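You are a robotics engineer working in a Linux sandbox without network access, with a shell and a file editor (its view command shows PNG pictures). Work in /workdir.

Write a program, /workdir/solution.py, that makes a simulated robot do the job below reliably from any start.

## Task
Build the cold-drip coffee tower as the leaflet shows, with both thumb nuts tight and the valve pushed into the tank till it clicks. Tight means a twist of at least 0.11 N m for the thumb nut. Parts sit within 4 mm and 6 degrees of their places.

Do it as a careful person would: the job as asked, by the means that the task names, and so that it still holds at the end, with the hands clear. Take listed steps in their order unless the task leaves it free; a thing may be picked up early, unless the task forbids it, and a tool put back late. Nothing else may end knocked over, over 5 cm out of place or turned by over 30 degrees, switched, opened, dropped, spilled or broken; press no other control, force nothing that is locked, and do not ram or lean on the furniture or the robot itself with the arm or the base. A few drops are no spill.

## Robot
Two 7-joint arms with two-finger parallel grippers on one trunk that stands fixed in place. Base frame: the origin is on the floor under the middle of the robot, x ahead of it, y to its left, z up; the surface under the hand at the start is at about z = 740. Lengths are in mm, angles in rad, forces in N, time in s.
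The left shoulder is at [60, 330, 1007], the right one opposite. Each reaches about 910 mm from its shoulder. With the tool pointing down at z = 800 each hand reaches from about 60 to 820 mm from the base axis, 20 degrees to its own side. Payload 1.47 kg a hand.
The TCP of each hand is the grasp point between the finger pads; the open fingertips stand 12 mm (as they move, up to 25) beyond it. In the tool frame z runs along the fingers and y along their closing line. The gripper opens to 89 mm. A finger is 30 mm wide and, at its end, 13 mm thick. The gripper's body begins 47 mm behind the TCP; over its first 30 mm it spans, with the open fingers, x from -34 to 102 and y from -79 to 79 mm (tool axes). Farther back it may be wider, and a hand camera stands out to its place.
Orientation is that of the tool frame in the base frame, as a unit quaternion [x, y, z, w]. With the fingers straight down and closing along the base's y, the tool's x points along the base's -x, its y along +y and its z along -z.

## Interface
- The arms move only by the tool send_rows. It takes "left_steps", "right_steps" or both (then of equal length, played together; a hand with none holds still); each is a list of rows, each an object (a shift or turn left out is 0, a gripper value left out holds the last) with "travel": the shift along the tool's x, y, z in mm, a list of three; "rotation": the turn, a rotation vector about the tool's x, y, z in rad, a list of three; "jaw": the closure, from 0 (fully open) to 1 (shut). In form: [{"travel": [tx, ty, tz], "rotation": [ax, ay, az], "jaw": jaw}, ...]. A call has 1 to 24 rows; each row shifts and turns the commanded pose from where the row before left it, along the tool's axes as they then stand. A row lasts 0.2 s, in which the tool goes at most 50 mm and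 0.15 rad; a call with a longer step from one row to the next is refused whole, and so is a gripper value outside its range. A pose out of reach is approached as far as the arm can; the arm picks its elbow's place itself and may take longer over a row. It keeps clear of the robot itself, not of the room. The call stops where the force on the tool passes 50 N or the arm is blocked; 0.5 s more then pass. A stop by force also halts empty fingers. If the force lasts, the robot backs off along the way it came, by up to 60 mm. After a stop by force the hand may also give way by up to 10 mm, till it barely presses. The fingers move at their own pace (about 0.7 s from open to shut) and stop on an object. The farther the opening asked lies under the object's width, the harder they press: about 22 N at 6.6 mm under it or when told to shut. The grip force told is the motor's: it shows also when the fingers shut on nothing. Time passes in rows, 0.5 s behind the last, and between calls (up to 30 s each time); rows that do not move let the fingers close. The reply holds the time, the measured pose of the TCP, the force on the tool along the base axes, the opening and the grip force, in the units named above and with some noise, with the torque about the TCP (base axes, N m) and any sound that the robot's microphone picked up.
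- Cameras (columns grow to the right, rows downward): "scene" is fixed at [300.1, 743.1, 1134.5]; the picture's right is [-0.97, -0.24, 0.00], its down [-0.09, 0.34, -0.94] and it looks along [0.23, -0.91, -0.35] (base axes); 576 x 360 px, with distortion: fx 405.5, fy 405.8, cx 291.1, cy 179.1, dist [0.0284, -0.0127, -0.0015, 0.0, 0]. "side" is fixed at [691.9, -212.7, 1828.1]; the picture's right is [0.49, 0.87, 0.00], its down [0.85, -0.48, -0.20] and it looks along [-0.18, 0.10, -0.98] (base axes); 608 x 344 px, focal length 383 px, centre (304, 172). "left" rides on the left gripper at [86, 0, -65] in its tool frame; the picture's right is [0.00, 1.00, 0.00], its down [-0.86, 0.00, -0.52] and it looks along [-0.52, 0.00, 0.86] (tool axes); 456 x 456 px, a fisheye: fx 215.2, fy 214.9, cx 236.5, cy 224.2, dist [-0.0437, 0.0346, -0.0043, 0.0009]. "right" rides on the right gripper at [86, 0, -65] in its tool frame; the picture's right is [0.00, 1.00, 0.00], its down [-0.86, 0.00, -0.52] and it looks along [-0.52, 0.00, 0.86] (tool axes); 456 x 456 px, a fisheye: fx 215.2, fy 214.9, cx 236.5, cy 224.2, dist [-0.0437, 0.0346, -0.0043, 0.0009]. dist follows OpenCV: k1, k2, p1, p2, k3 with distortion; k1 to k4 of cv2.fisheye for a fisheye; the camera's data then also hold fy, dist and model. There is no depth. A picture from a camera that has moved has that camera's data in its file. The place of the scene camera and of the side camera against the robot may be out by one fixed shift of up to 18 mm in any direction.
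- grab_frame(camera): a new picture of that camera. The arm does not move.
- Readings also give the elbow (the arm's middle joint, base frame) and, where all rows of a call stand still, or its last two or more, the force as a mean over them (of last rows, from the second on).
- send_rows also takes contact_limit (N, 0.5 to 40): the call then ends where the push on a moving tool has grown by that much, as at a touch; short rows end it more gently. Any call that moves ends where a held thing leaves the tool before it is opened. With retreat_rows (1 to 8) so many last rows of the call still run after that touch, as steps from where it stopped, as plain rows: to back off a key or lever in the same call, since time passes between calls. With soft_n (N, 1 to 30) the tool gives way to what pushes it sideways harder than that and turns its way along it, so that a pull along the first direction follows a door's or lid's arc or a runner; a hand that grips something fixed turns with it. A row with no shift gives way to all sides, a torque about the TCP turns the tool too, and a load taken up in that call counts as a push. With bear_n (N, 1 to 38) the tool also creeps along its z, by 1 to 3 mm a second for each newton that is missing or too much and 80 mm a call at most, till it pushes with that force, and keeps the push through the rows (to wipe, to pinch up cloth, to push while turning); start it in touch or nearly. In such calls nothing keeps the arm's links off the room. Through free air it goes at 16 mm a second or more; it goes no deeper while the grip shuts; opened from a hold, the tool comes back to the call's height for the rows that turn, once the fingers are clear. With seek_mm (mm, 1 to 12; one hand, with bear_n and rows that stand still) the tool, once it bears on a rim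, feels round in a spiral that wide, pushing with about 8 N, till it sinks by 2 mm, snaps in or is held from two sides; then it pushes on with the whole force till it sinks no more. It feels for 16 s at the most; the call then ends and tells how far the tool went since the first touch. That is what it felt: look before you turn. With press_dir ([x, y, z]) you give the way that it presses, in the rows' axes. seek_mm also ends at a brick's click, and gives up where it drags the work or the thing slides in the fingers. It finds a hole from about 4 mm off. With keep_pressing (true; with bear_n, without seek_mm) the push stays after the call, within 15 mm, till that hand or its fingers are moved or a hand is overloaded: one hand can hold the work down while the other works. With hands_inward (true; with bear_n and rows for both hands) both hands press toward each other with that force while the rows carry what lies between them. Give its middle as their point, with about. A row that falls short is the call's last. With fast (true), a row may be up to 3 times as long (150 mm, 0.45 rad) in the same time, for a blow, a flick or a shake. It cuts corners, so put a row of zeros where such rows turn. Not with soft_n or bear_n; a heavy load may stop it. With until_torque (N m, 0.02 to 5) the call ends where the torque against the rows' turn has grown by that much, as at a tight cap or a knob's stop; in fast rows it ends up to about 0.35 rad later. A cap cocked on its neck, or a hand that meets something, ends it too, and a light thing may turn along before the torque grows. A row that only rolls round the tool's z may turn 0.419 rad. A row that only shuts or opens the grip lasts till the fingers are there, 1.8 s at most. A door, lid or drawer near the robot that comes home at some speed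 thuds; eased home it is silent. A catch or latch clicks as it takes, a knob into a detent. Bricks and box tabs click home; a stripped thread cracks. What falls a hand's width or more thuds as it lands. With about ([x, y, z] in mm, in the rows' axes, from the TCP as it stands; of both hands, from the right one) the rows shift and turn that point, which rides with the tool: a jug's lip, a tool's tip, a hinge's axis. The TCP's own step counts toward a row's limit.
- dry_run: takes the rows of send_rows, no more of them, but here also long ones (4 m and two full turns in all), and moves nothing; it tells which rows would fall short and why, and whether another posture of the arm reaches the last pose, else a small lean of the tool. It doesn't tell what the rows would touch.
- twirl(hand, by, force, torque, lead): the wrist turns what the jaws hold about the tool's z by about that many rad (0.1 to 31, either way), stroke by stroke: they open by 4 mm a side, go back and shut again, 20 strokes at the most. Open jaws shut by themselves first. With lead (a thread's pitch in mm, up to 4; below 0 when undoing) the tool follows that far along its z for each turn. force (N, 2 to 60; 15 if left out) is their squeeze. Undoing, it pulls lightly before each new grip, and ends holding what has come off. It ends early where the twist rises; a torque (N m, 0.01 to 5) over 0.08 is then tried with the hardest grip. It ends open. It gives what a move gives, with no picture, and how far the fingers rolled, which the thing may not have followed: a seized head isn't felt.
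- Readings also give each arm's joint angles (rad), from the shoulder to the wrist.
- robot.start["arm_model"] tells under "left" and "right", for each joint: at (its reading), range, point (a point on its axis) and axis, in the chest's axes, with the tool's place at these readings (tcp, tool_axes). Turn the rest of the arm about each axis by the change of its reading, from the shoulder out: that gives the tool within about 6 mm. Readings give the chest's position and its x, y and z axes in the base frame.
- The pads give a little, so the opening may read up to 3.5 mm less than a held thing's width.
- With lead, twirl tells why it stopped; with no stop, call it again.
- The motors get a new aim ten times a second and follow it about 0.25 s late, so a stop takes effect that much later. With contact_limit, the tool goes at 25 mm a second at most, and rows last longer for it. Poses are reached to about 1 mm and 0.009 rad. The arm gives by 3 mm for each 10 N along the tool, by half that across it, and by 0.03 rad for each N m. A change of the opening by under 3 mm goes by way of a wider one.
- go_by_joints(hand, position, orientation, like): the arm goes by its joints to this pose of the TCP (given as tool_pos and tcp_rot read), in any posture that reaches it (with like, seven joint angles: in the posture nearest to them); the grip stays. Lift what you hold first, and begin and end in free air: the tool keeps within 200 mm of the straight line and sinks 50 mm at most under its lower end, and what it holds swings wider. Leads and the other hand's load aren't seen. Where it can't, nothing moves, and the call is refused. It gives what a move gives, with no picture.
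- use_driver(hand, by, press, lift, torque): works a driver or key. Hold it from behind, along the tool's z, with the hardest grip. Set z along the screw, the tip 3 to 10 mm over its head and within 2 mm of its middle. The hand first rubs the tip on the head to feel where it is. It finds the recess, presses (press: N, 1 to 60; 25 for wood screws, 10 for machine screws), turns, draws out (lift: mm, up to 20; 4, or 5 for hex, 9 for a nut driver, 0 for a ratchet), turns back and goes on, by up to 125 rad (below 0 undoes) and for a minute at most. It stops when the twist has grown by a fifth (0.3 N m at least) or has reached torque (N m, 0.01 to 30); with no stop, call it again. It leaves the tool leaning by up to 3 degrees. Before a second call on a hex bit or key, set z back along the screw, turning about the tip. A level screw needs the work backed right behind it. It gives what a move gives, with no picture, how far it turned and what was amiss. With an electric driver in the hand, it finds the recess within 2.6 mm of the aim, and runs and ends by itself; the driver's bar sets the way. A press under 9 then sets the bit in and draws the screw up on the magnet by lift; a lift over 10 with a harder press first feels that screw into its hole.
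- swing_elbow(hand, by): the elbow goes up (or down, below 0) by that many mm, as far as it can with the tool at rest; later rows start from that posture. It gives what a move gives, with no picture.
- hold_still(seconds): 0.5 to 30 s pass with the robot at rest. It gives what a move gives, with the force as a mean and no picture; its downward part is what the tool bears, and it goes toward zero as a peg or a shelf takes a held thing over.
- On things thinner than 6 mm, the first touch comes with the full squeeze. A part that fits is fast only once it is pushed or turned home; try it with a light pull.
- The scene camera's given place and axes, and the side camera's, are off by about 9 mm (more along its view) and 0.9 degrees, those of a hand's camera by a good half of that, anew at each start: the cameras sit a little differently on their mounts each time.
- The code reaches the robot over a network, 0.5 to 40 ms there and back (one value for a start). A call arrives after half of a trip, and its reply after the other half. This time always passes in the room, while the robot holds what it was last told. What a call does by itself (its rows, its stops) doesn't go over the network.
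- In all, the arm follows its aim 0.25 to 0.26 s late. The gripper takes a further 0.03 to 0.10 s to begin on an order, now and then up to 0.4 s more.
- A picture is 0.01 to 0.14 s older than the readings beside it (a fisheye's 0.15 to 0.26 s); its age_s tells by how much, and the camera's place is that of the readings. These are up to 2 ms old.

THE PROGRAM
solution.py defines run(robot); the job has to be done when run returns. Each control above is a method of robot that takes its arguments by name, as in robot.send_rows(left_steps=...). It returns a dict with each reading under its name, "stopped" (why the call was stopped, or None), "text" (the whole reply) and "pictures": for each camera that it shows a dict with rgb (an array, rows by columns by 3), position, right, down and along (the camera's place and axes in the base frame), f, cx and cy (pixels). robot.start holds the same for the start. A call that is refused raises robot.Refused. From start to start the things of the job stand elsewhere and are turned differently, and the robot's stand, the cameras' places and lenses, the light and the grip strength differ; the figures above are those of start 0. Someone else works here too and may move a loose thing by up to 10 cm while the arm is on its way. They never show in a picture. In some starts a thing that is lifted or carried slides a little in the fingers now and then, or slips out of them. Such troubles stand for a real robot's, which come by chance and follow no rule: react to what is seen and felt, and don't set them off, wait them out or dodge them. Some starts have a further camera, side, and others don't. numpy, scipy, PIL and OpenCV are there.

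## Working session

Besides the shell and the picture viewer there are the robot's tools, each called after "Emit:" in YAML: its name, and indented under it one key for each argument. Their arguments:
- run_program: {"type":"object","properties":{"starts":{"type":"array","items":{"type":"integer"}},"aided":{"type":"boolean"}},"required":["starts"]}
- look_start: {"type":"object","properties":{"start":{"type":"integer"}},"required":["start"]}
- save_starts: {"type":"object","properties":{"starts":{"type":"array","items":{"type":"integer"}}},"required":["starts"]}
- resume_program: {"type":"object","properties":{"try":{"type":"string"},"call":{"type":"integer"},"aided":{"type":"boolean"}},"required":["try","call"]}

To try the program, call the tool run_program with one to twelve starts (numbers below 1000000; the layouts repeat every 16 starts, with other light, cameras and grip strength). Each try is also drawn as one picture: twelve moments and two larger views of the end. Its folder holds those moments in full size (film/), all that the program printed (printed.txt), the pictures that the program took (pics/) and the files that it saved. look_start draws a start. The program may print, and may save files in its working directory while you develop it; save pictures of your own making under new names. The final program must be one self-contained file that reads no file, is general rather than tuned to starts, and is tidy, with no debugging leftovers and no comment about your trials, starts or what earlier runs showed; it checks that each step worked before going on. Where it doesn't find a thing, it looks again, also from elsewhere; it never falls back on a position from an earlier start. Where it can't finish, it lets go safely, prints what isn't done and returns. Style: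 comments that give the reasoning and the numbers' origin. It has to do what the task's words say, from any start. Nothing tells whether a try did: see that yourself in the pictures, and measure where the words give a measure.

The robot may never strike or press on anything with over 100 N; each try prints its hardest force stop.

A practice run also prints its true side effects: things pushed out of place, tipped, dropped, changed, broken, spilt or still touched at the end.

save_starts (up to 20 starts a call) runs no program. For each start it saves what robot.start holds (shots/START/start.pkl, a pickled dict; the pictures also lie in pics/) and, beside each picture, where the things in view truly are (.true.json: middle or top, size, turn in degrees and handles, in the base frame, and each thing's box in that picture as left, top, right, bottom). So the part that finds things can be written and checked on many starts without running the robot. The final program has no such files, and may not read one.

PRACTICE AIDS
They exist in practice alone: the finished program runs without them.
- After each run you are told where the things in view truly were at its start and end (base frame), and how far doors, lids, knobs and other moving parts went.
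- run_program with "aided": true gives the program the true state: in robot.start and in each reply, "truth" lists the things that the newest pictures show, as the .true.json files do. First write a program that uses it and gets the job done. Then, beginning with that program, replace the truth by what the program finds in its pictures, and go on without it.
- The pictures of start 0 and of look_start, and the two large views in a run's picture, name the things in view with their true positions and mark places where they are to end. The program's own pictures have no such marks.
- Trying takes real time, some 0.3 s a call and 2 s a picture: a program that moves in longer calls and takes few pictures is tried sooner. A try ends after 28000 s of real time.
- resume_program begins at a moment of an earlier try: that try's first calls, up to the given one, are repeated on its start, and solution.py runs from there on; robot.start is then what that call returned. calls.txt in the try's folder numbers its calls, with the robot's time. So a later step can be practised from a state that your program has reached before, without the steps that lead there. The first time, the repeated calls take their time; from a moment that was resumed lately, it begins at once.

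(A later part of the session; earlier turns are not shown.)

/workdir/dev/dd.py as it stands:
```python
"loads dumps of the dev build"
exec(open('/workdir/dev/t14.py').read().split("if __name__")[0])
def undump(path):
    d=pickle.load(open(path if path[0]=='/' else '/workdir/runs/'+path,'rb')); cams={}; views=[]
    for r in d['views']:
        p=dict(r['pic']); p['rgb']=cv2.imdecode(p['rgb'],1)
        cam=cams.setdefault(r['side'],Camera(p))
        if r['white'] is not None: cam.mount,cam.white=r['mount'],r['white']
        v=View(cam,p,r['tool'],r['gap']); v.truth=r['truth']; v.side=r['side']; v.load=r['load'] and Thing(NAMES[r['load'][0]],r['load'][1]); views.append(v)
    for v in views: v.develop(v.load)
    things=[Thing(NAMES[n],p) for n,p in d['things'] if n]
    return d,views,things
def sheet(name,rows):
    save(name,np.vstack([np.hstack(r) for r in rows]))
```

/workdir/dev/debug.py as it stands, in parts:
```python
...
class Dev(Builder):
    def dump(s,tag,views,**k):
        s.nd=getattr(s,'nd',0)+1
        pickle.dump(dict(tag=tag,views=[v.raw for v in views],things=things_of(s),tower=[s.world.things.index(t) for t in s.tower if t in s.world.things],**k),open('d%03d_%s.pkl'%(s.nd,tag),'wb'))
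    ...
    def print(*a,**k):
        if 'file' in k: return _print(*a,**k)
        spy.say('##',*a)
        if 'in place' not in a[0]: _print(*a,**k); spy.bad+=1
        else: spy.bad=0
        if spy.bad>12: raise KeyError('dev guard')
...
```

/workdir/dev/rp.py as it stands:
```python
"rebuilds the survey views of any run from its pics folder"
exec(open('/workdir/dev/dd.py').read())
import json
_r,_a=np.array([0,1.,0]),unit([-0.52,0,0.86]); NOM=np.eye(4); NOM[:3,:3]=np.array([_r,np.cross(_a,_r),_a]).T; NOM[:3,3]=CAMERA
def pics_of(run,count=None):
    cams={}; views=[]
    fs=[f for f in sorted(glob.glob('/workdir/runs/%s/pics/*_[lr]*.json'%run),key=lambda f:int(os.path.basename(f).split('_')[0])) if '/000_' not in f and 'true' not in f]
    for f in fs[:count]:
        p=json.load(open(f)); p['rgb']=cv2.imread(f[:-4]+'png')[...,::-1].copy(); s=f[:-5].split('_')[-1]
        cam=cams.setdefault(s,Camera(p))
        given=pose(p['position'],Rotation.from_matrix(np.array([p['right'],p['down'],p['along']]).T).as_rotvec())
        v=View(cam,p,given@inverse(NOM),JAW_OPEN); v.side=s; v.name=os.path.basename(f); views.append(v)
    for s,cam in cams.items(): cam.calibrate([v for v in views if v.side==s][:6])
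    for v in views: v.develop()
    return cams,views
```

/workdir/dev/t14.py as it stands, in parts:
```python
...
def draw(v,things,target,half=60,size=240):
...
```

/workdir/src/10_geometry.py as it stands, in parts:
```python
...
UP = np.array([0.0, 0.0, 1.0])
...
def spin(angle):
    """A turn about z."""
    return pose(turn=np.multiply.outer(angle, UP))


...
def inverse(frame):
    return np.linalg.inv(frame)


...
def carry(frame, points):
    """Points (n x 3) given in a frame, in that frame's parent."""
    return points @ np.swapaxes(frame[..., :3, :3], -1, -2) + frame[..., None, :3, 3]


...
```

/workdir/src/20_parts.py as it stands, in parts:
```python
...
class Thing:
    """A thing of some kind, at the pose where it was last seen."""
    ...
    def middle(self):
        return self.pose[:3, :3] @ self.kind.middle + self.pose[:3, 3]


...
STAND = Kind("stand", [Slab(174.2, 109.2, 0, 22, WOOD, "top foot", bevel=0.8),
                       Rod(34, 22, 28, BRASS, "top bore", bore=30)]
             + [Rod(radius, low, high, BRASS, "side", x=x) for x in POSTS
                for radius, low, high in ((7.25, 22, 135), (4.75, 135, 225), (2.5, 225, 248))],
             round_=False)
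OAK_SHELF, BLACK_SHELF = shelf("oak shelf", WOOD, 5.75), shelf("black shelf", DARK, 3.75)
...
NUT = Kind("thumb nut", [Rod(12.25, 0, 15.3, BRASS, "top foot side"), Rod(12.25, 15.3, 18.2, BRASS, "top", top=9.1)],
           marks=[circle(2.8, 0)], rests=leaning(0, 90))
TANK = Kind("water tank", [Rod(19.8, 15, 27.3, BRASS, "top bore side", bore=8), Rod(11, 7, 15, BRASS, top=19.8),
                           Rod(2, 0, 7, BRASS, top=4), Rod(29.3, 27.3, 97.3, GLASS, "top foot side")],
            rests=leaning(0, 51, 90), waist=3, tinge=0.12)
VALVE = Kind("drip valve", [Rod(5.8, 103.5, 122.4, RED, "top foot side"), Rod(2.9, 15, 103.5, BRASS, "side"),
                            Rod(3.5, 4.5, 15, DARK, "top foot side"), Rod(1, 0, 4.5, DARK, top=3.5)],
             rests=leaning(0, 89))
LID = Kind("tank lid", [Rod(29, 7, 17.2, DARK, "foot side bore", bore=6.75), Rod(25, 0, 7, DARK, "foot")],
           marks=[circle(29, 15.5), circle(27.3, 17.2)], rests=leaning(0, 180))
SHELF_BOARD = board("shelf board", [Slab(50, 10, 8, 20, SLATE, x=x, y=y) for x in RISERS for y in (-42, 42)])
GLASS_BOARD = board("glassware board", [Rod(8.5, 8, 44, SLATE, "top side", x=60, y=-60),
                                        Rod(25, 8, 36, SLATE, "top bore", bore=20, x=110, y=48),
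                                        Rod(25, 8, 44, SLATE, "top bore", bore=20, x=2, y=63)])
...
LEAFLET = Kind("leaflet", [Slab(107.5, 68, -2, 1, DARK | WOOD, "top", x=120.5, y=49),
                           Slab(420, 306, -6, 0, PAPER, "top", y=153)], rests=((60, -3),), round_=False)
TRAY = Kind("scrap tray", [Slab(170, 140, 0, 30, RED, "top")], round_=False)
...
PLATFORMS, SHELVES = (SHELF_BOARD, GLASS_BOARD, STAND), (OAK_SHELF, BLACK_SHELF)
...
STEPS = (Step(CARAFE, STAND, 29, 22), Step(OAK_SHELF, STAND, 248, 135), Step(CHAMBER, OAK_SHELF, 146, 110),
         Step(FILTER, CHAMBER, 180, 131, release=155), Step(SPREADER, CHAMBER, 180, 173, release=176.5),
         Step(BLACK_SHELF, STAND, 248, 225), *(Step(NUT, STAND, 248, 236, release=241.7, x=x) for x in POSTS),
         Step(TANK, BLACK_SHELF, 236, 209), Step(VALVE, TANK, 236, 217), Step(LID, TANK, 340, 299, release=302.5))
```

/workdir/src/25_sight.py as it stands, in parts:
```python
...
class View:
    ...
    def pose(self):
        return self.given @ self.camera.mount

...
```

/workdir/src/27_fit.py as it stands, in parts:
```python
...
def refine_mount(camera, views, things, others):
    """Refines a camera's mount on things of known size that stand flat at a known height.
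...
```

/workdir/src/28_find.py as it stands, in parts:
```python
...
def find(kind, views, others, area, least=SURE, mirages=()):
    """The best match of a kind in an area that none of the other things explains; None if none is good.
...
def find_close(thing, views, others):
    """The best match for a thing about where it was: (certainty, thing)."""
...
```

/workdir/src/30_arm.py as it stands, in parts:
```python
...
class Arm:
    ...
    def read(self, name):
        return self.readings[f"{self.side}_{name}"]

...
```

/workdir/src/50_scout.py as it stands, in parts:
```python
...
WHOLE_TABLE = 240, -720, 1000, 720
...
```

View /workdir/view/a.png

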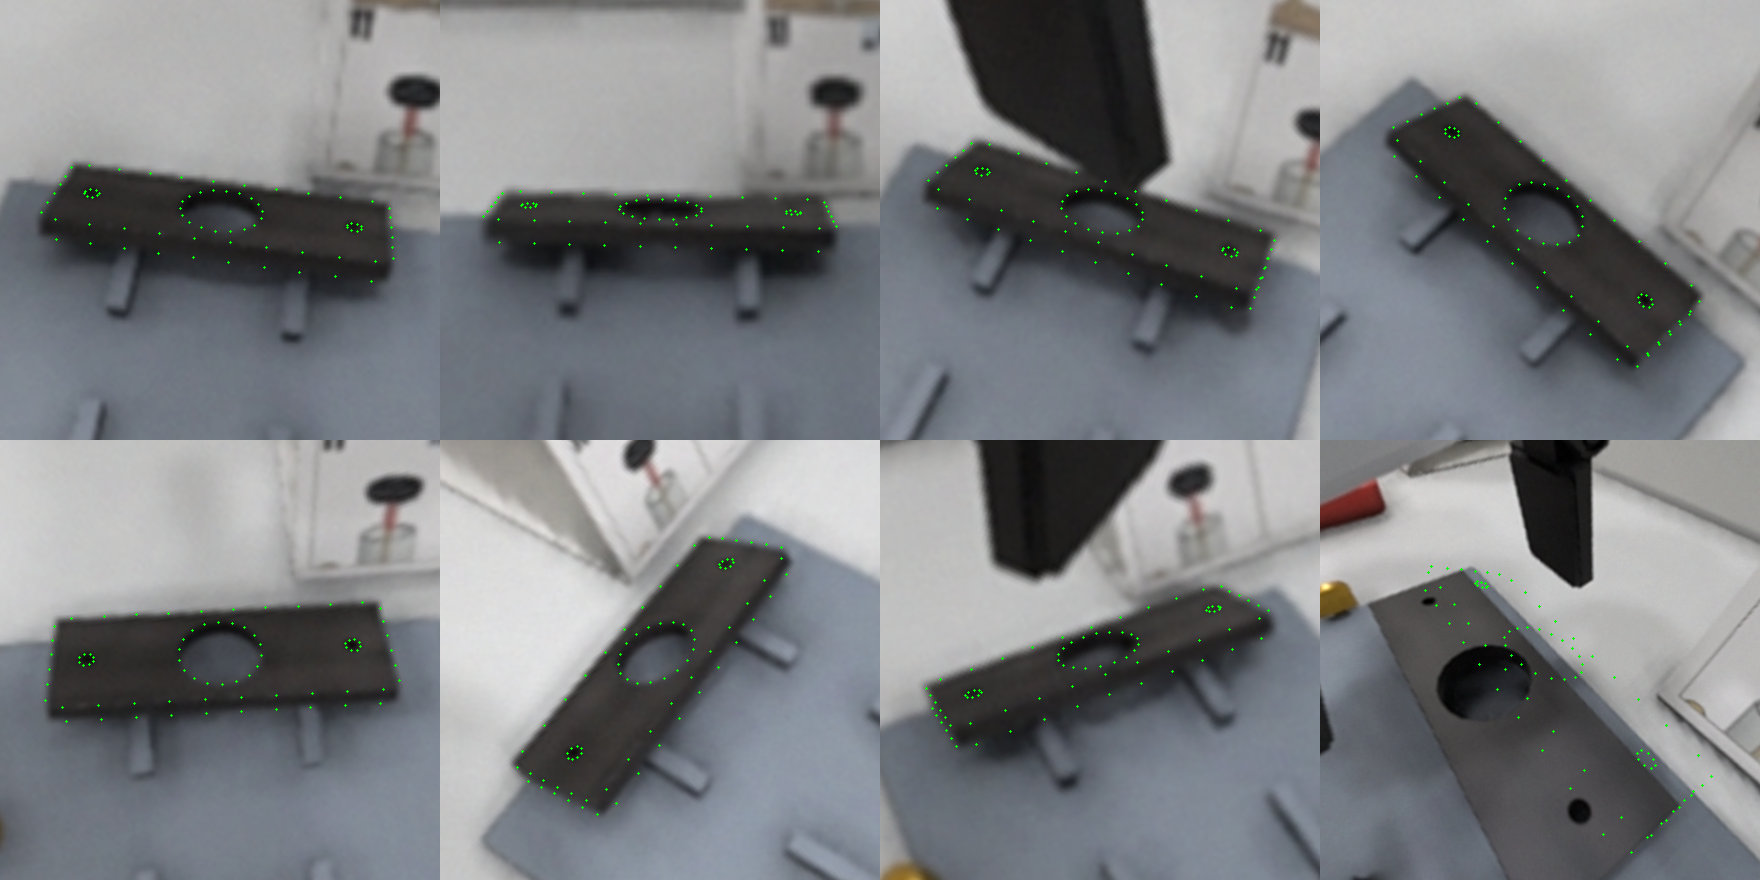

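```bash
cd /workdir; export OMP_NUM_THREADS=1 OPENBLAS_NUM_THREADS=1; for f in runs/0[23]*/log.txt; do grep -A4 -E 'grasp .* roll -?11' $f | grep -E 'grasp|held|left the|grip change' | cut -c1-150 | sed "s|^|$(basename $(dirname $f)) |"; done | tail -70
cat > /tmp/v2.py <<'E'
exec(open('/workdir/dev/rp.py').read())
KN={k:n for n,k in NAMES.items()}
cams,views=pics_of('039_start139')
V={v.name.split('_')[0]:v for v in views}
large=[]; hi=views[:12]
for k in GLASS_BOARD, SHELF_BOARD, STAND, OAK_SHELF, BLACK_SHELF, LEAFLET, TRAY:
    t=find(k,hi,large,WHOLE_TABLE); large+=[t] if t else []
if carry(inverse(large[1].pose), large[3].middle[None] / 2 + large[4].middle / 2)[0, 0] < 0: large[1].pose = large[1].pose @ spin(math.pi)
for c in cams.values(): refine_mount(c,hi,large[:5],large)
stand=large[2]; stand.pose=pose([566,-225,740],UP*math.radians(-83))
tower=[stand]+[Thing(s.kind,stand.pose@pose([s.x,0,s.seat])) for s in STEPS[:6]]+[Thing(NUT,stand.pose@pose([-66,0,236]))]
things=[t for t in large if t.kind not in SHELVES+(STAND,)]+tower+[Thing(TANK,pose([703,-154,740])),Thing(LID,pose([466,100,748])),Thing(VALVE,pose([685,-545,748]))]
rows=[]
for ns in (('565','568','571'),('603','606','609'),('825','828','831')):
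    vs=[V[n] for n in ns]
    m,t=find_close(Thing(NUT,pose([557,-108,744])),vs,things); print(m,t.middle,t.pose[:3,2])
    rows.append([draw(v,[t]+things[:2]+[stand],t.middle,45,400) for v in vs])
pickle.dump(dict(things=[(KN[x.kind],x.pose) for x in things+[t]],tower=[things.index(x) for x in tower],done=7,front=465.,parked=['left','right'],cams=[(cams[s].mount,cams[s].white) for s in('left','right')]),open('/workdir/runs/039_start139/state1.pkl','wb'))
sheet('a',rows)
E
timeout 500 python /tmp/v2.py
```

```text
021_start23 510 948   grasp left slant -0 roll -11 hold [-26.    2.1  16.5] cost -2.5 [ 0.1  1.   0.1  1.1 -0.1  0.9 -2.1]
021_start23 515 957   held gap 58.8
021_start23 525 974   grip change [0. 0. 0.] [0. 0. 0.] c 0.23 err [ 0.3 -0.  -0.5] tilt 0/0 yaw -0.1 | prior err [ 0.3 -0.  -0.5] tilt 0/0 yaw -0.1
022_start23 364 661   grasp left slant -0 roll -11 hold [-26.    2.1  16.5] cost -3.3 [ 0.1  1.   0.1  1.1 -0.2  0.9 -2.1]
022_start23 369 671   held gap 58.8
022_start23 379 688   grip change [0. 0. 0.] [0. 0. 0.] c 0.28 err [ 0.2  0.  -0.3] tilt 0/0 yaw -0.2 | prior err [ 0.2  0.  -0.3] tilt 0/0 yaw -0.2
023_start20 589 834   grasp left slant -0 roll -11 hold [-8.   2.1 16.5] cost -10.2 [-0.   0.5  0.3  1.9 -0.4  0.6 -1.8]
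023_start20 594 844   held gap 58.7
023_start20 604 860   grip change [0. 0. 0.] [0. 0. 0.] c 0.30 err [-0.3  1.6  0.1] tilt 9/10 yaw 0.9 | prior err [-0.3  1.6  0.1] tilt 9/10 yaw 0.9
023_start27 332 594   grasp right slant -0 roll 11 hold [64.  -2.1 16.5] cost -2.8 [ 0.4  1.   0.1  1.  -0.2  1.  -1.8]
023_start27 337 603   held gap 59.3
023_start27 347 618   grip change [0. 0. 0.] [0. 0. 0.] c 0.35 err [ 0.9 -0.3 -0.1] tilt 0/0 yaw -0.7 | prior err [ 0.9 -0.3 -0.1] tilt 0/0 yaw -0.7
023_start29 343 587   grasp right slant -15 roll -11 hold [-21.5   2.5  18.7] cost -5.4 [0.6 0.9 0.  1.2 0.1 0.7 2.1]
023_start29 357 608   grasp right slant -15 roll -11 hold [-21.5   2.5  18.7] cost -5.5 [0.6 1.  0.  1.1 0.2 0.8 2. ]
023_start29 371 629   grasp right slant -15 roll -11 hold [-21.5   2.5  18.7] cost -7.7 [ 0.6  0.9 -0.   1.2  0.2  0.7  2. ]
025_start29 346 584   grasp right slant -15 roll -11 hold [-21.5   2.5  18.7] cost -5.3 [0.5 0.9 0.1 1.1 0.1 0.7 2.1]
025_start29 360 605   grasp right slant -15 roll -11 hold [-21.5   2.5  18.7] cost -5.3 [0.6 0.9 0.  1.1 0.1 0.7 2.1]
025_start29 365 615   held gap 59.3
025_start29 375 631   grip change [0. 0. 0.] [0. 0. 0.] c 0.24 err [-1.2 -0.7  1.3] tilt 1/10 yaw 0.9 | prior err [-1.2 -0.7  1.3] tilt 1/10 yaw 0.9
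026_start39 376 682   grasp left slant -0 roll -11 hold [-26.    2.1  16.5] cost -3.4 [ 0.   1.   0.3  1.1 -0.3  0.9 -2. ]
026_start39 381 692   held gap 59.2
026_start39 391 708   grip change [0. 0. 0.] [0. 0. 0.] c 0.48 err [ 0.2  0.4 -0.8] tilt 0/0 yaw 0.6 | prior err [ 0.2  0.4 -0.8] tilt 0/0 yaw 0.6
030_start71 187 368   grasp left slant -0 roll -11 hold [-8.   2.1 16.5] cost -10.2 [-0.1  0.6  0.4  1.7 -0.4  0.7 -1.9]
030_start71 192 378   held gap 58.8
030_start71 202 391   grip change [0. 0. 0.] [0. 0. 0.] c 0.25 err [ 1.1 -0.   0.2] tilt 0/0 yaw 0.5 | prior err [ 1.1 -0.   0.2] tilt 0/0 yaw 0.5
030_start71 348 668   grasp left slant -0 roll 11 hold [ 8.  -2.1 16.5] cost -8.4 [ 0.1  1.1  0.3  0.9 -0.4  1.   1.2]
030_start71 353 677   held gap 59.2
030_start71 363 693   grip change [0. 0. 0.] [0. 0. 0.] c 0.28 err [0.8 0.2 0.3] tilt 0/0 yaw -0.1 | prior err [0.8 0.2 0.3] tilt 0/0 yaw -0.1
031_start93 309 541   grasp left slant -0 roll -11 hold [-0.   2.1 16.5] cost -10.3 [ 0.   0.9  0.4  1.3 -0.5  0.9 -1.8]
031_start93 314 550   held gap 58.7
031_start93 317 554   grip change [0. 0. 0.] [0. 0. 0.] c 0.36 err [-0.3  1.   0.2] tilt 0/0 yaw 0.1 | prior err [-0.3  1.   0.2] tilt 0/0 yaw 0.1
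031_start94 308 566   grasp left slant -0 roll -11 hold [-0.   2.1 16.5] cost -9.5 [ 0.1  0.9  0.4  1.2 -0.5  0.9 -1.7]
031_start94 313 576   held gap 58.9
031_start94 316 579   grip change [0. 0. 0.] [0. 0. 0.] c 0.30 err [-0.2 -1.   0.1] tilt 0/0 yaw -0.1 | prior err [-0.2 -1.   0.1] tilt 0/0 yaw -0.1
037_start107 313 564   grasp left slant -0 roll -11 hold [-0.   2.1 16.5] cost -9.6 [ 0.1  0.9  0.5  1.2 -0.6  0.9 -1.7]
037_start107 318 573   held gap 58.7
037_start107 321 577   grip change [0. 0. 0.] [0. 0. 0.] c 0.23 err [-0.3 -0.   0.3] tilt 0/0 yaw -0.1 | prior err [-0.3 -0.   0.3] tilt 0/0 yaw -0.1
037_start125 315 535   grasp left slant -0 roll -11 hold [-0.   2.1 16.5] cost -10.1 [ 0.1  0.8  0.3  1.3 -0.3  0.8 -0.3]
037_start125 320 544   held gap 59.0
037_start125 323 548   grip change [0. 0. 0.] [0. 0. 0.] c 0.36 err [-0.3  0.6  0.8] tilt 0/0 yaw 0.0 | prior err [-0.3  0.6  0.8] tilt 0/0 yaw 0.0
038_start135 190 338   grasp left slant -0 roll -11 hold [-8.   2.1 16.5] cost -10.3 [-0.3  0.7  0.6  1.7 -0.6  0.7 -1.8]
038_start135 195 347   held gap 58.8
038_start135 204 360   grip change [0. 0. 0.] [0. 0. 0.] c 0.32 err [ 0.8 -0.5 -0. ] tilt 0/3 yaw 0.3 | prior err [ 0.8 -0.5 -0. ] tilt 0/3 yaw 0.3
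038_start135 346 604   grasp left slant -0 roll -11 hold [-8.   2.1 16.5] cost -8.5 [-0.1  1.   0.5  1.1 -0.6  1.  -2. ]
038_start135 351 613   held gap 58.6
038_start135 361 627   grip change [0. 0. 0.] [0. 0. 0.] c 0.38 err [-0.1 -0.3  0.2] tilt 0/0 yaw -0.2 | prior err [-0.1 -0.3  0.2] tilt 0/0 yaw -0.2
0.38690673059099256 [ 559.14 -107.11  753.76] [0.89 0.45 0.02]
0.37971995321063506 [ 558.47 -107.45  753.5 ] [0.9  0.44 0.02]
0.3888399531691653 [ 558.31 -107.59  753.49] [0.89 0.45 0.01]
```

View /workdir/view/a.png

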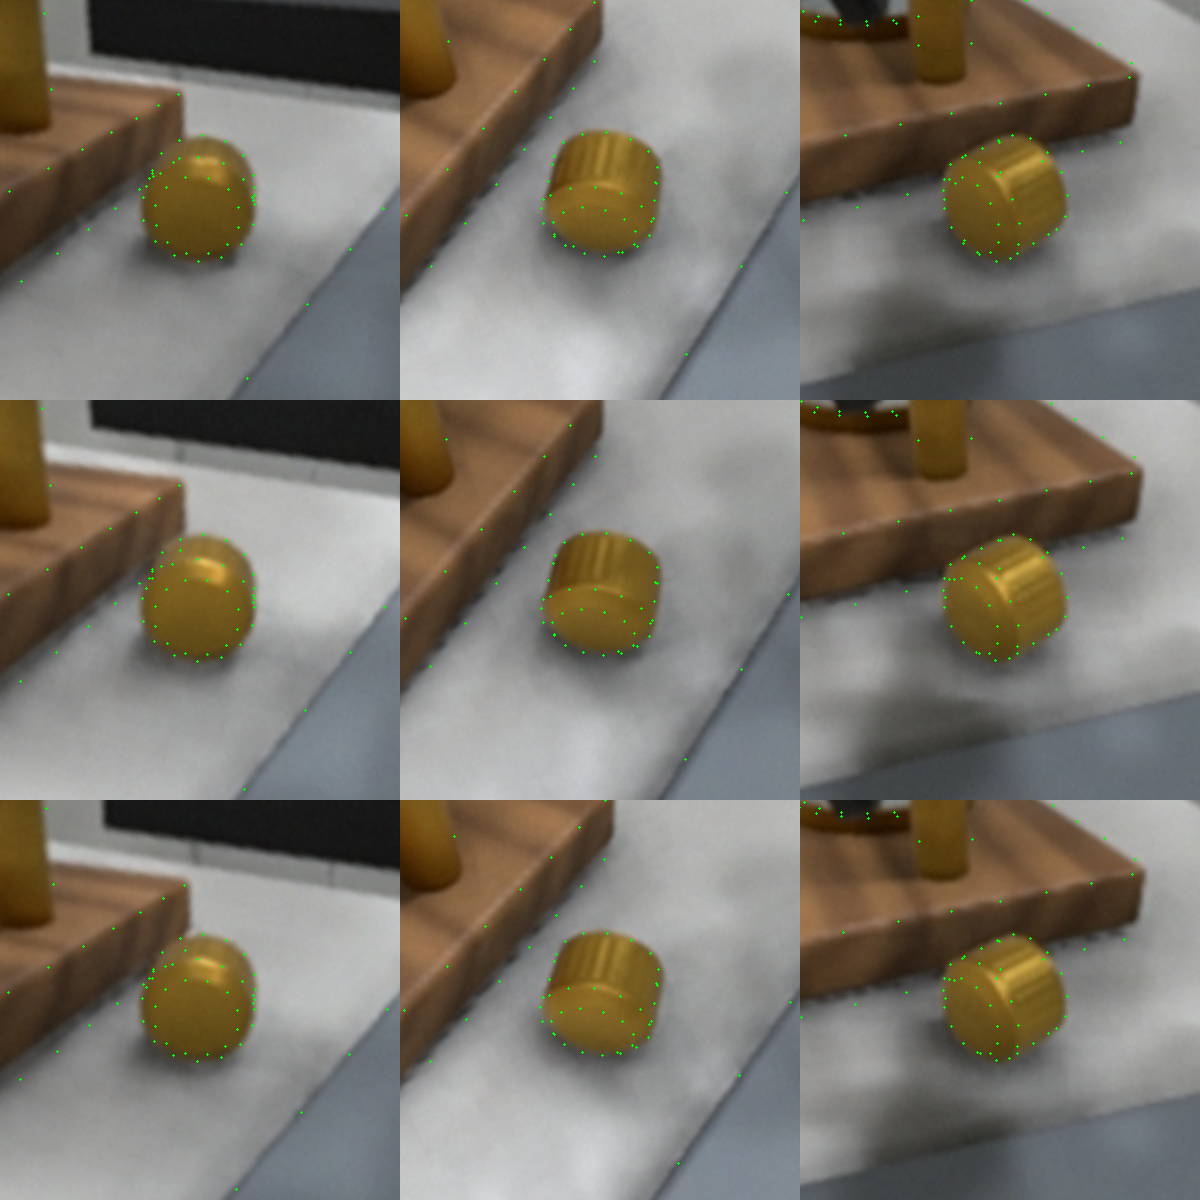

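```bash
cd /workdir; wc -l src/*.py; cat src/60_build.py
```

```text
   122 src/10_geometry.py
   242 src/20_parts.py
   210 src/25_sight.py
    66 src/27_fit.py
   318 src/28_find.py
   235 src/30_arm.py
   128 src/40_world.py
   208 src/45_plan.py
   263 src/50_scout.py
   426 src/60_build.py
  2218 total


# ------------------------------------------------------------------ building

TWIST = 0.16        # N m for the nuts: the 0.11 asked for, and twice the scatter of the torque reading
# Where a part doesn't go in at the measured place, it is tried on a spiral around it, with points about 1 mm
# apart. The spiral reaches 7 mm along the pads, where a load may have slid unseen, and 2 mm across them.
SPIRAL = sorted(((x + 0.6 * (y % 2), y, 0) for x in np.arange(-6, 7) * 1.2 for y in range(-2, 3)),
                key=lambda point: math.hypot(point[0] / 2.5, point[1]))[:41]


def towed(frame, shift):
    """The rod that leads as the stand is pulled along by a shift, and its poses on the way (steps x 2).

    It swings in line behind that rod like a trailer, whose length is 120 mm or far more, as its end rubs on the table.
    """
    post, shares = max(POSTS, key=lambda x: x * frame[:3, 0] @ shift), np.linspace(1 / 8, 1, 8)[:, None]
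    rod, ahead = carry(frame, np.array([[post, 0, 0]]))[0], post * frame[:3, 0]
    angle = math.atan2(np.cross(shift, ahead)[2], shift @ ahead)
    turns = 2 * np.arctan(math.tan(angle / 2) * np.exp(-shares * np.linalg.norm(shift) / [120, 1000])) - angle
    return post, pose(rod + shares[..., None] * shift, turns[..., None] * UP) @ pose(-rod) @ frame


class Builder(Scout):
    """Carries out the leaflet's steps."""

    def __init__(self, robot):
        super().__init__(robot)
        self.done = []

    def build(self):
        self.persist(self.survey)
        self.persist(self.check_stand)
        for step in STEPS:
            if step in STEPS[:2]:       # later on, shelves are in the way of the fingers
                self.persist(self.bring_in_reach)
            self.persist(self.carry_out, step)
            self.done.append(step)
            print(f"The {step.kind.name} is in place.")

    def carry_out(self, step):
        if len(self.tower) - 1 == len(self.done):
            self.mount(step)
        if step.kind is NUT:
            self.tighten(step, self.tower[-1])

    def persist(self, action, *arguments):
        """Tries an action again and again, with the hands and the world set right in between."""
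        patience, upset = 9, False
        while patience > 0:
            try:
                if upset:
                    self.recover()
                return action(*arguments)
            except (Setback, self.robot.Refused) as setback:
                print(f"Setback: {setback}.")
                # A search of the whole table is long, and worth only one repeat.
                patience, upset = patience - (5 if isinstance(setback, Missing) else 1), True
        raise Setback("the same step has failed again and again")

    def recover(self):
        """Frees the hands after a setback, looks for what they have lost, and whether the tower was struck."""
        for arm in self.arms:
            if arm.load:
                self.put_down(arm)
            elif arm not in self.parked:
                self.withdraw(arm)
            if arm.fallen:
                fallen, arm.fallen = arm.fallen, None
                self.find_again(fallen)
        if self.tower:
            self.check_stand()

    def withdraw(self, arm):
        """Backs an empty hand off along its fingers till it has room to open wide, and opens it."""
        backed = arm.tool @ pose(np.outer(np.arange(0, -280, -10), UP))
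        rooms = self.world.room_for(backed, np.vstack([hand(arm.gap), hand(JAW_OPEN)]), (arm.fallen,))
        arm.aim = arm.tool
        arm.line(backed[np.minimum(rooms, GATE_ROOM).argmax()], 12)
        arm.open_to(JAW_OPEN)

    def seat_of(self, step, height):
        """The pose of a part at some height over its place, centred on the part that takes it in."""
        host = self.host_of(step)
        middle = carry(host.pose, np.array([[step.x, 0, TABLE + step.entry - host.pose[2, 3]]]))[0]
        return pose([*middle[:2], TABLE + height], heading_of(self.tower[0].pose) * UP)

    def host_of(self, step):
        return next(thing for thing in self.tower if thing.kind is step.host)

    def mount(self, step):
        """Takes a loose part to its seat, by way of a stop if need be, and checks that it sits there."""
        loose = [thing for thing in self.world.of_kind(step.kind) if thing not in self.tower]
        part = loose[0] if loose else self.search(step.kind)
        for _ in range(4):
            arm, stop = self.take(part, self.seat_of(step, step.release))
            if stop is None:
                self.insert(arm, step)
                self.check_seat(arm, step, part, step.release if step.kind is NUT else step.seat)
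                return self.tower.append(part)
            self.set_down(arm, [stop])
        raise Setback(f"the {step.kind.name} gets no nearer to its place")

    def take(self, part, seat):
        """Has a close look at a part and lifts it. Returns the arm, and the stop that it is bound for or None."""
        earlier, sought = [], [part]
        for _ in range(4):
            visit, stop = plan_way(self.world, self.arms, part, seat)
            if not visit:
                self.drag(part)
                raise Setback(f"no arm could take the {part.kind.name} from where it seemed to lie to its place")
            arm, before = visit.arm, part.pose
            self.go(arm, visit.empty, visit.empty_posture)
            views = self.glance(arm, part)
            # From one side alone a short cylinder that lies looks much like one that stands, so the views add up.
            lost = [] if self.confirm(part, views + earlier) else [part]
            earlier = [] if lost else views + earlier[:3]
            lost += [thing for thing in self.strays(views) if thing not in sought]
            for thing in lost:
                self.find_again(thing, views)
                sought.append(thing)
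            same = apart(before, part.pose) < 6 and before[:3, 2] @ part.pose[:3, 2] > math.cos(0.07)
            frames = turns_of(part.kind, part.pose)
            visit = same and best_visit(self.world, arm, part, frames, visit.hold, TAKING, slack=0.5)
            if visit:
                self.grasp(visit, part)
                return arm, stop
        raise Setback(f"the {part.kind.name} isn't seen twice in the same place")

    def drag(self, part):
        """Has a look at a part that no hold suits, and draws it 25 mm into the open under the shut fingers."""
        def visit_top():
            top = pose([*part.middle[:2], carry(part.pose, part.kind.skin)[:, 2].max()])
            return self.upright_visit(Thing(SPOT, top), 5.0, np.arange(24) * math.pi / 12)

        visit, before = visit_top(), part.pose
        if not visit:
            return self.find_again(part)
        self.go(visit.arm, visit.empty, visit.empty_posture)
        views = self.glance(visit.arm, part)
        if not self.confirm(part, views):
            return self.find_again(part, views)
        visit = before[:3, 2] @ part.pose[:3, 2] > math.cos(0.3) and visit_top()
        if visit:
            shifts = circle(25, 0, 12)[:, :3]
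            probes = part.middle + shifts[:, None] + circle(part.kind.size + 8, 0)[:, :3]
            rooms = self.world.clearance(probes.reshape(-1, 1, 3), 0.0, (part,), most=7.0).reshape(len(shifts), -1)
            # Of ways that are alike, the one toward the middle of the table is taken.
            shift = shifts[np.argmax(rooms.mean(1) + 0.01 * shifts @ unit(self.boards()[0][1] - part.middle))]
            self.reach_in(visit, 0.0)
            visit.arm.feel(shifted(visit.tool, -12 * UP), 2.5)
            visit.arm.line(shifted(visit.arm.aim, shift), 2.5, bear_n=3)
            self.withdraw(visit.arm)
            part.pose = shifted(part.pose, shift)
            self.find_again(part, self.glance(visit.arm, part))

    def reach_in(self, visit, gap):
        """Brings the open fingers from their gate to either side of a thing, feeling for anything in the way."""
        arm = visit.arm
        self.go(arm, visit.empty, visit.empty_posture)
        arm.open_to(gap)
        arm.feel(visit.tool)
        if apart(arm.tool, visit.tool) > 5:
            self.world.dead_ends.append(visit.tool)
            raise Setback("the fingers met something on their way in")

    def grasp(self, visit, part):
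        arm = visit.arm
        self.reach_in(visit, part.kind.width + TAKING)
        arm.open_to(0.0)
        # The opening reads up to 3.5 mm too little, and a part that isn't quite square to the pads a little more.
        if not -4 < arm.gap - part.kind.width < 3:
            width = arm.gap
            arm.open_to(part.kind.width + TAKING)
            self.world.dead_ends.append(visit.tool)
            raise Setback(f"the fingers shut to {width:.0f} mm, which is not the {part.kind.name}'s width")
        # The pads centre the part between them and square it with themselves.
        grip = inverse(visit.hold)
        grip[[0, 2], 3] += (inverse(arm.tool) @ visit.tool)[[0, 2], 3]
        arm.load, arm.grip = part, grip
        arm.line(visit.loaded, 8)

    def bring_over(self, arm, places):
        """Carries the load to the gate above the first of some places that its hold allows."""
        for place in places:
            frames = turns_of(arm.load.kind, place)
            visit = best_visit(self.world, arm, arm.load, frames, inverse(arm.grip), LEAVING, slack=1.5)
            if visit:
                self.go(arm, visit.loaded, visit.loaded_posture)
                return visit
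        raise Setback(f"the {arm.load.kind.name} can't be put in its place as it is held")

    def bring_to_tower(self, arm, step):
        # Fingertips that stand out below a load that has slid may keep it from the last of its way.
        return self.bring_over(arm, [self.seat_of(step, step.release + height) for height in (0, 2.5, 5)])

    def check_grip(self, arm, views):
        arm.grip = measure_grip(arm.load.kind, arm.grip, [view.from_hand() for view in views])

    def let_go(self, visit):
        arm = visit.arm
        part, arm.load = arm.load, None
        part.pose = arm.tool @ arm.grip
        arm.open_to(part.kind.width + LEAVING)
        arm.line(shifted(arm.aim, (visit.empty - visit.tool)[:3, 3]), 10)
        arm.open_to(JAW_OPEN)

    def set_down(self, arm, places):
        """Stands the load on the table or on a board."""
        # Where the fingertips stand out below a load that has slid, it has to drop the last of its way.
        places = [shifted(place, height * UP) for height in range(0, 30, 4) for place in places]
        self.bring_over(arm, places)
        self.check_grip(arm, [self.view(arm)])
        visit, part = self.bring_over(arm, places), arm.load
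        arm.feel(shifted(visit.tool, -2 * UP))
        self.let_go(visit)
        part.pose = visit.tool @ arm.grip

    def put_down(self, arm):
        """Gets rid of a load that can't go to its seat; one that would topple goes back where it came from."""
        free, origin = resting_places(self.world, self.arms, arm.load), [arm.load.pose]
        self.set_down(arm, free + origin if arm.load.kind in STEADY else origin + free)

    def insert(self, arm, step):
        """Measures the hold and the tower from just above it, and lowers the load into its place."""
        host, part = self.host_of(step), arm.load
        self.bring_to_tower(arm, step)
        try:
            for _ in range(2):
                views = self.glance(arm, host)
                self.check_grip(arm, views)
                stayed, visit = self.check_tower(arm, views, host), self.bring_to_tower(arm, step)
                if stayed:
                    break
            if step.kind is NUT:
                self.feel_grip(visit, step)
                visit = self.bring_to_tower(arm, step)
            arm.clicked = False
            self.lower(visit, step)
            # The pads begin to slip on the valve's knob at about 15 N.
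            for force in (8, 13):
                if step.kind is VALVE and not arm.clicked:
                    arm.feel(shifted(arm.aim, -8 * UP), force)
            self.let_go(visit)
        except Slip as slip:
            print(f"Setback: {slip}; it may have fallen into its place.")
            self.withdraw(arm)
            part.pose, arm.fallen = self.seat_of(step, step.release), None
        if step.kind is VALVE and not arm.clicked:
            raise Setback("the valve gave no click")

    def feel_grip(self, visit, step):
        """Corrects a nut's place in the fingers by setting it on the rod's end, 7 mm beside its bore.

        A nut sinks only 6 mm onto its rod, and its distance from the camera is about as much in doubt.
        """
        arm = visit.arm
        beside = shifted(visit.tool, 7 * visit.tool[:3, 1] + (TABLE + step.entry - (visit.tool @ arm.grip)[2, 3]) * UP)
        arm.line(shifted(beside, 9 * UP), 6)
        touched = arm.feel(shifted(beside, -7 * UP))["stopped"]
        nut = arm.tool @ arm.grip
        error, sight = TABLE + step.entry - nut[2, 3], unit(nut[:3, 3] - carry(arm.tool, CAMERA[None])[0])
        if touched and abs(error) > 1.5:
            way = UP + 7 * sight[2] * sight     # the variance is 7 times as great along the line of sight
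            arm.grip = inverse(arm.tool) @ shifted(nut, error * way / way[2])
        arm.line(visit.loaded, 6)

    def lower(self, visit, step):
        """Lowers the load to its depth by feel: it gives way where it rubs, and tries elsewhere where it stands up."""
        arm, along = visit.arm, np.cross(visit.tool[:3, 1], UP)
        spiral = np.array(SPIRAL) @ [along, np.cross(UP, along), UP]
        depth = TABLE + step.entry - (visit.tool @ arm.grip)[2, 3]
        centre, point, least, since = np.zeros(3), 0, math.inf, 0
        arm.line(shifted(visit.tool, (depth + 6) * UP), 6)
        for poke in range(2 * len(spiral)):
            offset = (arm.aim - visit.tool)[:3, 3] * [1, 1, 0] * math.isfinite(least)
            arm.feel(shifted(visit.tool, offset - 2 * UP))
            # A rim stops a part at its entry, and a shoulder at least 10 mm short.
            short = arm.tool[2, 3] - visit.tool[2, 3]
            if short < np.clip(depth / 2, 1.5, 7) or arm.clicked and step.kind is VALVE:
                return
            if short < least - 4:       # it is a stage deeper in than before
                centre, point, least, since = offset, 0, short, poke
            # A load that has slid down in the fingers seems to stop short wherever it is tried. Its play would have
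            # let it in by now, so the look at its seat is left to judge. A nut and the valve have too little play.
            if poke - since >= 12 and short < 15 and step.kind not in (NUT, VALVE):
                return
            arm.call("hold_still", seconds=0.5)
            rub = np.array(arm.read("force")) * [1, 1, 0]
            if np.linalg.norm(rub) > 1.5:
                # The arm gives by 0.15 mm a newton; as much again makes some play.
                centre = offset + 0.3 * rub - spiral[point]
            elif point + 1 < len(spiral):
                point += 1
            else:
                break
            arm.line(shifted(arm.aim, 3 * UP))
            arm.feel(shifted(visit.tool, centre + spiral[point] + (short + 3) * UP))
        arm.line(shifted(arm.aim, (visit.loaded - arm.aim)[2, 3] * UP), 6)
        raise Setback(f"the {arm.load.kind.name} stops {short:.0f} mm above its place")

    def check_seat(self, arm, step, part, height):
        """Looks whether a part sits at a height over its place, within the 4 mm and 6 degrees that are allowed."""
        part.pose = self.seat_of(step, height)
        views = self.glance(arm, part)
        # A shelf hides most of what is under it, so the part itself has to help in telling where the tower stands.
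        self.check_tower(arm, views, self.host_of(step), self.tower[:len(self.done) + 1] + [part])
        others, results = [thing for thing in self.world.things if thing is not part], []
        for guess in sorted({step.seat, step.release, step.entry}):
            trial = Thing(part.kind, self.seat_of(step, guess))
            fit([trial], views, others, (3, 3, 3, 0.05, 0.05, 0.05))
            # Upright sides match at any height, so the one that the arm has felt counts for a little more.
            results.append((certainty(trial, views, others, by_colour=False) * (1.15 if guess == height else 1), trial))
        mark, seen = likeliest(results)
        part.pose = seen.pose
        if mark < 0.6 * SURE:
            del self.tower[len(self.done) + 1:]
            self.find_again(part, views)
            raise Setback(f"the {part.kind.name} didn't stay in its place")
        off = apart(part.pose, self.seat_of(step, height))
        if off > 4 or lean_of(part.pose) > 6:
            raise Setback(f"the {part.kind.name} sits {off:.0f} mm and {lean_of(part.pose):.0f} degrees off its place")

    def upright_visit(self, thing, above, headings):
        """A visit straight from above, at one of some headings, with the fingertips so many mm over a thing's foot."""
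        hold = pose((above + finger_tip(thing.kind.width)) * UP) @ TOOL_DOWN
        frames = pose(thing.pose[:3, 3], np.outer(headings, UP))
        visits = [best_visit(self.world, arm, thing, frames, hold, LEAVING + 2, slack=0.5) for arm in self.arms]
        return min(filter(None, visits), key=lambda visit: visit.cost + 2 * (visit.arm in self.parked), default=None)

    def tighten(self, step, nut):
        """Turns a nut down its thread, of 1.5 mm pitch, till the twist is reached with the nut on the shelf."""
        for _ in range(2):
            visit = self.upright_visit(nut, 3.5, np.arange(24) * math.pi / 12)
            if not visit:
                raise Setback("no arm reaches the nut from straight above")
            arm = visit.arm
            if arm in self.parked:
                self.go(arm, visit.empty, visit.empty_posture)
                self.check_tower(arm, self.glance(arm, nut), nut)
        self.reach_in(visit, NUT.width + LEAVING + 2)
        # The nut takes four turns; each call makes two and a half.
        for _ in range(5):
            tight = "rose to the torque" in arm.call("twirl", hand=arm.side, by=15, torque=TWIST, lead=1.5)["text"]
            if tight:
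                break
            # The tool follows the thread even where the nut doesn't; it must not come down on the shelf.
            arm.aim = arm.tool
            arm.line(shifted(arm.aim, max(0.0, TABLE + step.seat + visit.hold[2, 3] - arm.aim[2, 3]) * UP))
        nut.pose = pose((arm.tool @ inverse(visit.hold))[:3, 3])
        self.withdraw(arm)
        self.check_seat(arm, step, nut, step.seat)
        if not tight:
            raise Setback("the nut doesn't get tight")

    def bring_in_reach(self):
        """Slides the stand nearer, as little as will do, if no arm could turn one of the nuts from straight above."""
        stand = self.tower[0]
        # The TCP is 297 mm over the table when the open fingers are well clear of a nut on its rod.
        nuts = pose([[x, 0, 297] for x in POSTS]) @ TOOL_DOWN

        def stretch(frames):
            return np.min([arm.stretch(frames[..., None, :, :] @ nuts) for arm in self.arms], 0).max()

        shifts = sorted(np.mgrid[-140:141:5, -140:141:5, 0:1].reshape(3, -1).T, key=np.linalg.norm)
        if stretch(stand.pose) > REACH - 5:
            if not any(stretch(towed(stand.pose, shift)[1][-1]) < REACH - spare and self.slide_stand(shift)
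                       for spare in (20, 12, 6) for shift in shifts):
                print("There is no room to slide the stand nearer.")
            elif stretch(stand.pose) > REACH - 5:
                raise Setback("the stand is still too far off")

    def slide_stand(self, shift):
        """Pulls the stand along by its leading rod, if its way is free."""
        stand = self.tower[0]
        post, way = towed(stand.pose, shift)
        # The base's outline is held 12 mm up, so that the table keeps its distance and a board doesn't.
        now, rooms = (self.world.room_for(shifted(frames, 12 * UP), STAND.balls(np.eye(4)), self.tower)
                      for frames in (stand.pose, way))
        if rooms.min() < min(now - 0.5, 11):
            return False
        place = pose([post, 0, 195])
        # The fingers close along the pull, so that they keep the stand from tipping.
        headings = math.atan2(shift[1], shift[0]) + np.array([-0.5, 0.5]) * math.pi
        visit = self.upright_visit(Thing(HANDLE, stand.pose @ place), 0.0, headings)
        if not visit:
            return False
        arm = visit.arm
        self.go(arm, visit.empty, visit.empty_posture)
        if not self.check_tower(arm, self.glance(arm, stand), stand):
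            raise Setback("the stand was not where it had been")
        self.reach_in(self.upright_visit(Thing(HANDLE, stand.pose @ place), 0.0, headings) or visit, HANDLE.width + 9)
        arm.open_to(0.0)
        # Pulled flat from that high up, it would ride on its front edge and veer; so that edge is lifted a little.
        start = arm.aim
        arm.line(shifted(start, 6 * UP), 2)
        arm.feel(shifted(start, shift + 6 * UP), 10)
        arm.line(shifted(arm.aim, -6 * UP), 2)
        stand.pose = shifted(stand.pose, (arm.tool - start)[:3, 3] * [1, 1, 0])
        arm.open_to(HANDLE.width + 9)
        self.withdraw(arm)
        self.check_stand()
        return True

    def finish(self):
        """Leaves the hands empty and out of the way, and tells what is not done."""
        for arm in self.arms:
            try:
                if arm.load:
                    self.put_down(arm)
                if arm not in self.parked:
                    self.withdraw(arm)
                    self.park(arm)
            except (Setback, self.robot.Refused) as setback:
                print(f"The {arm.side} hand can't be taken out of the way: {setback}.")
        left = [step.kind.name for step in STEPS if step not in self.done]
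        print("Not done: " + ", ".join(left) + "." if left else "The tower is built.")


def run(robot):
    builder = Builder(robot)
    try:
        builder.build()
    except Exception as trouble:        # whatever it is, the hands are to end empty and clear
        print(f"Giving up: {trouble}.")
    builder.finish()
```

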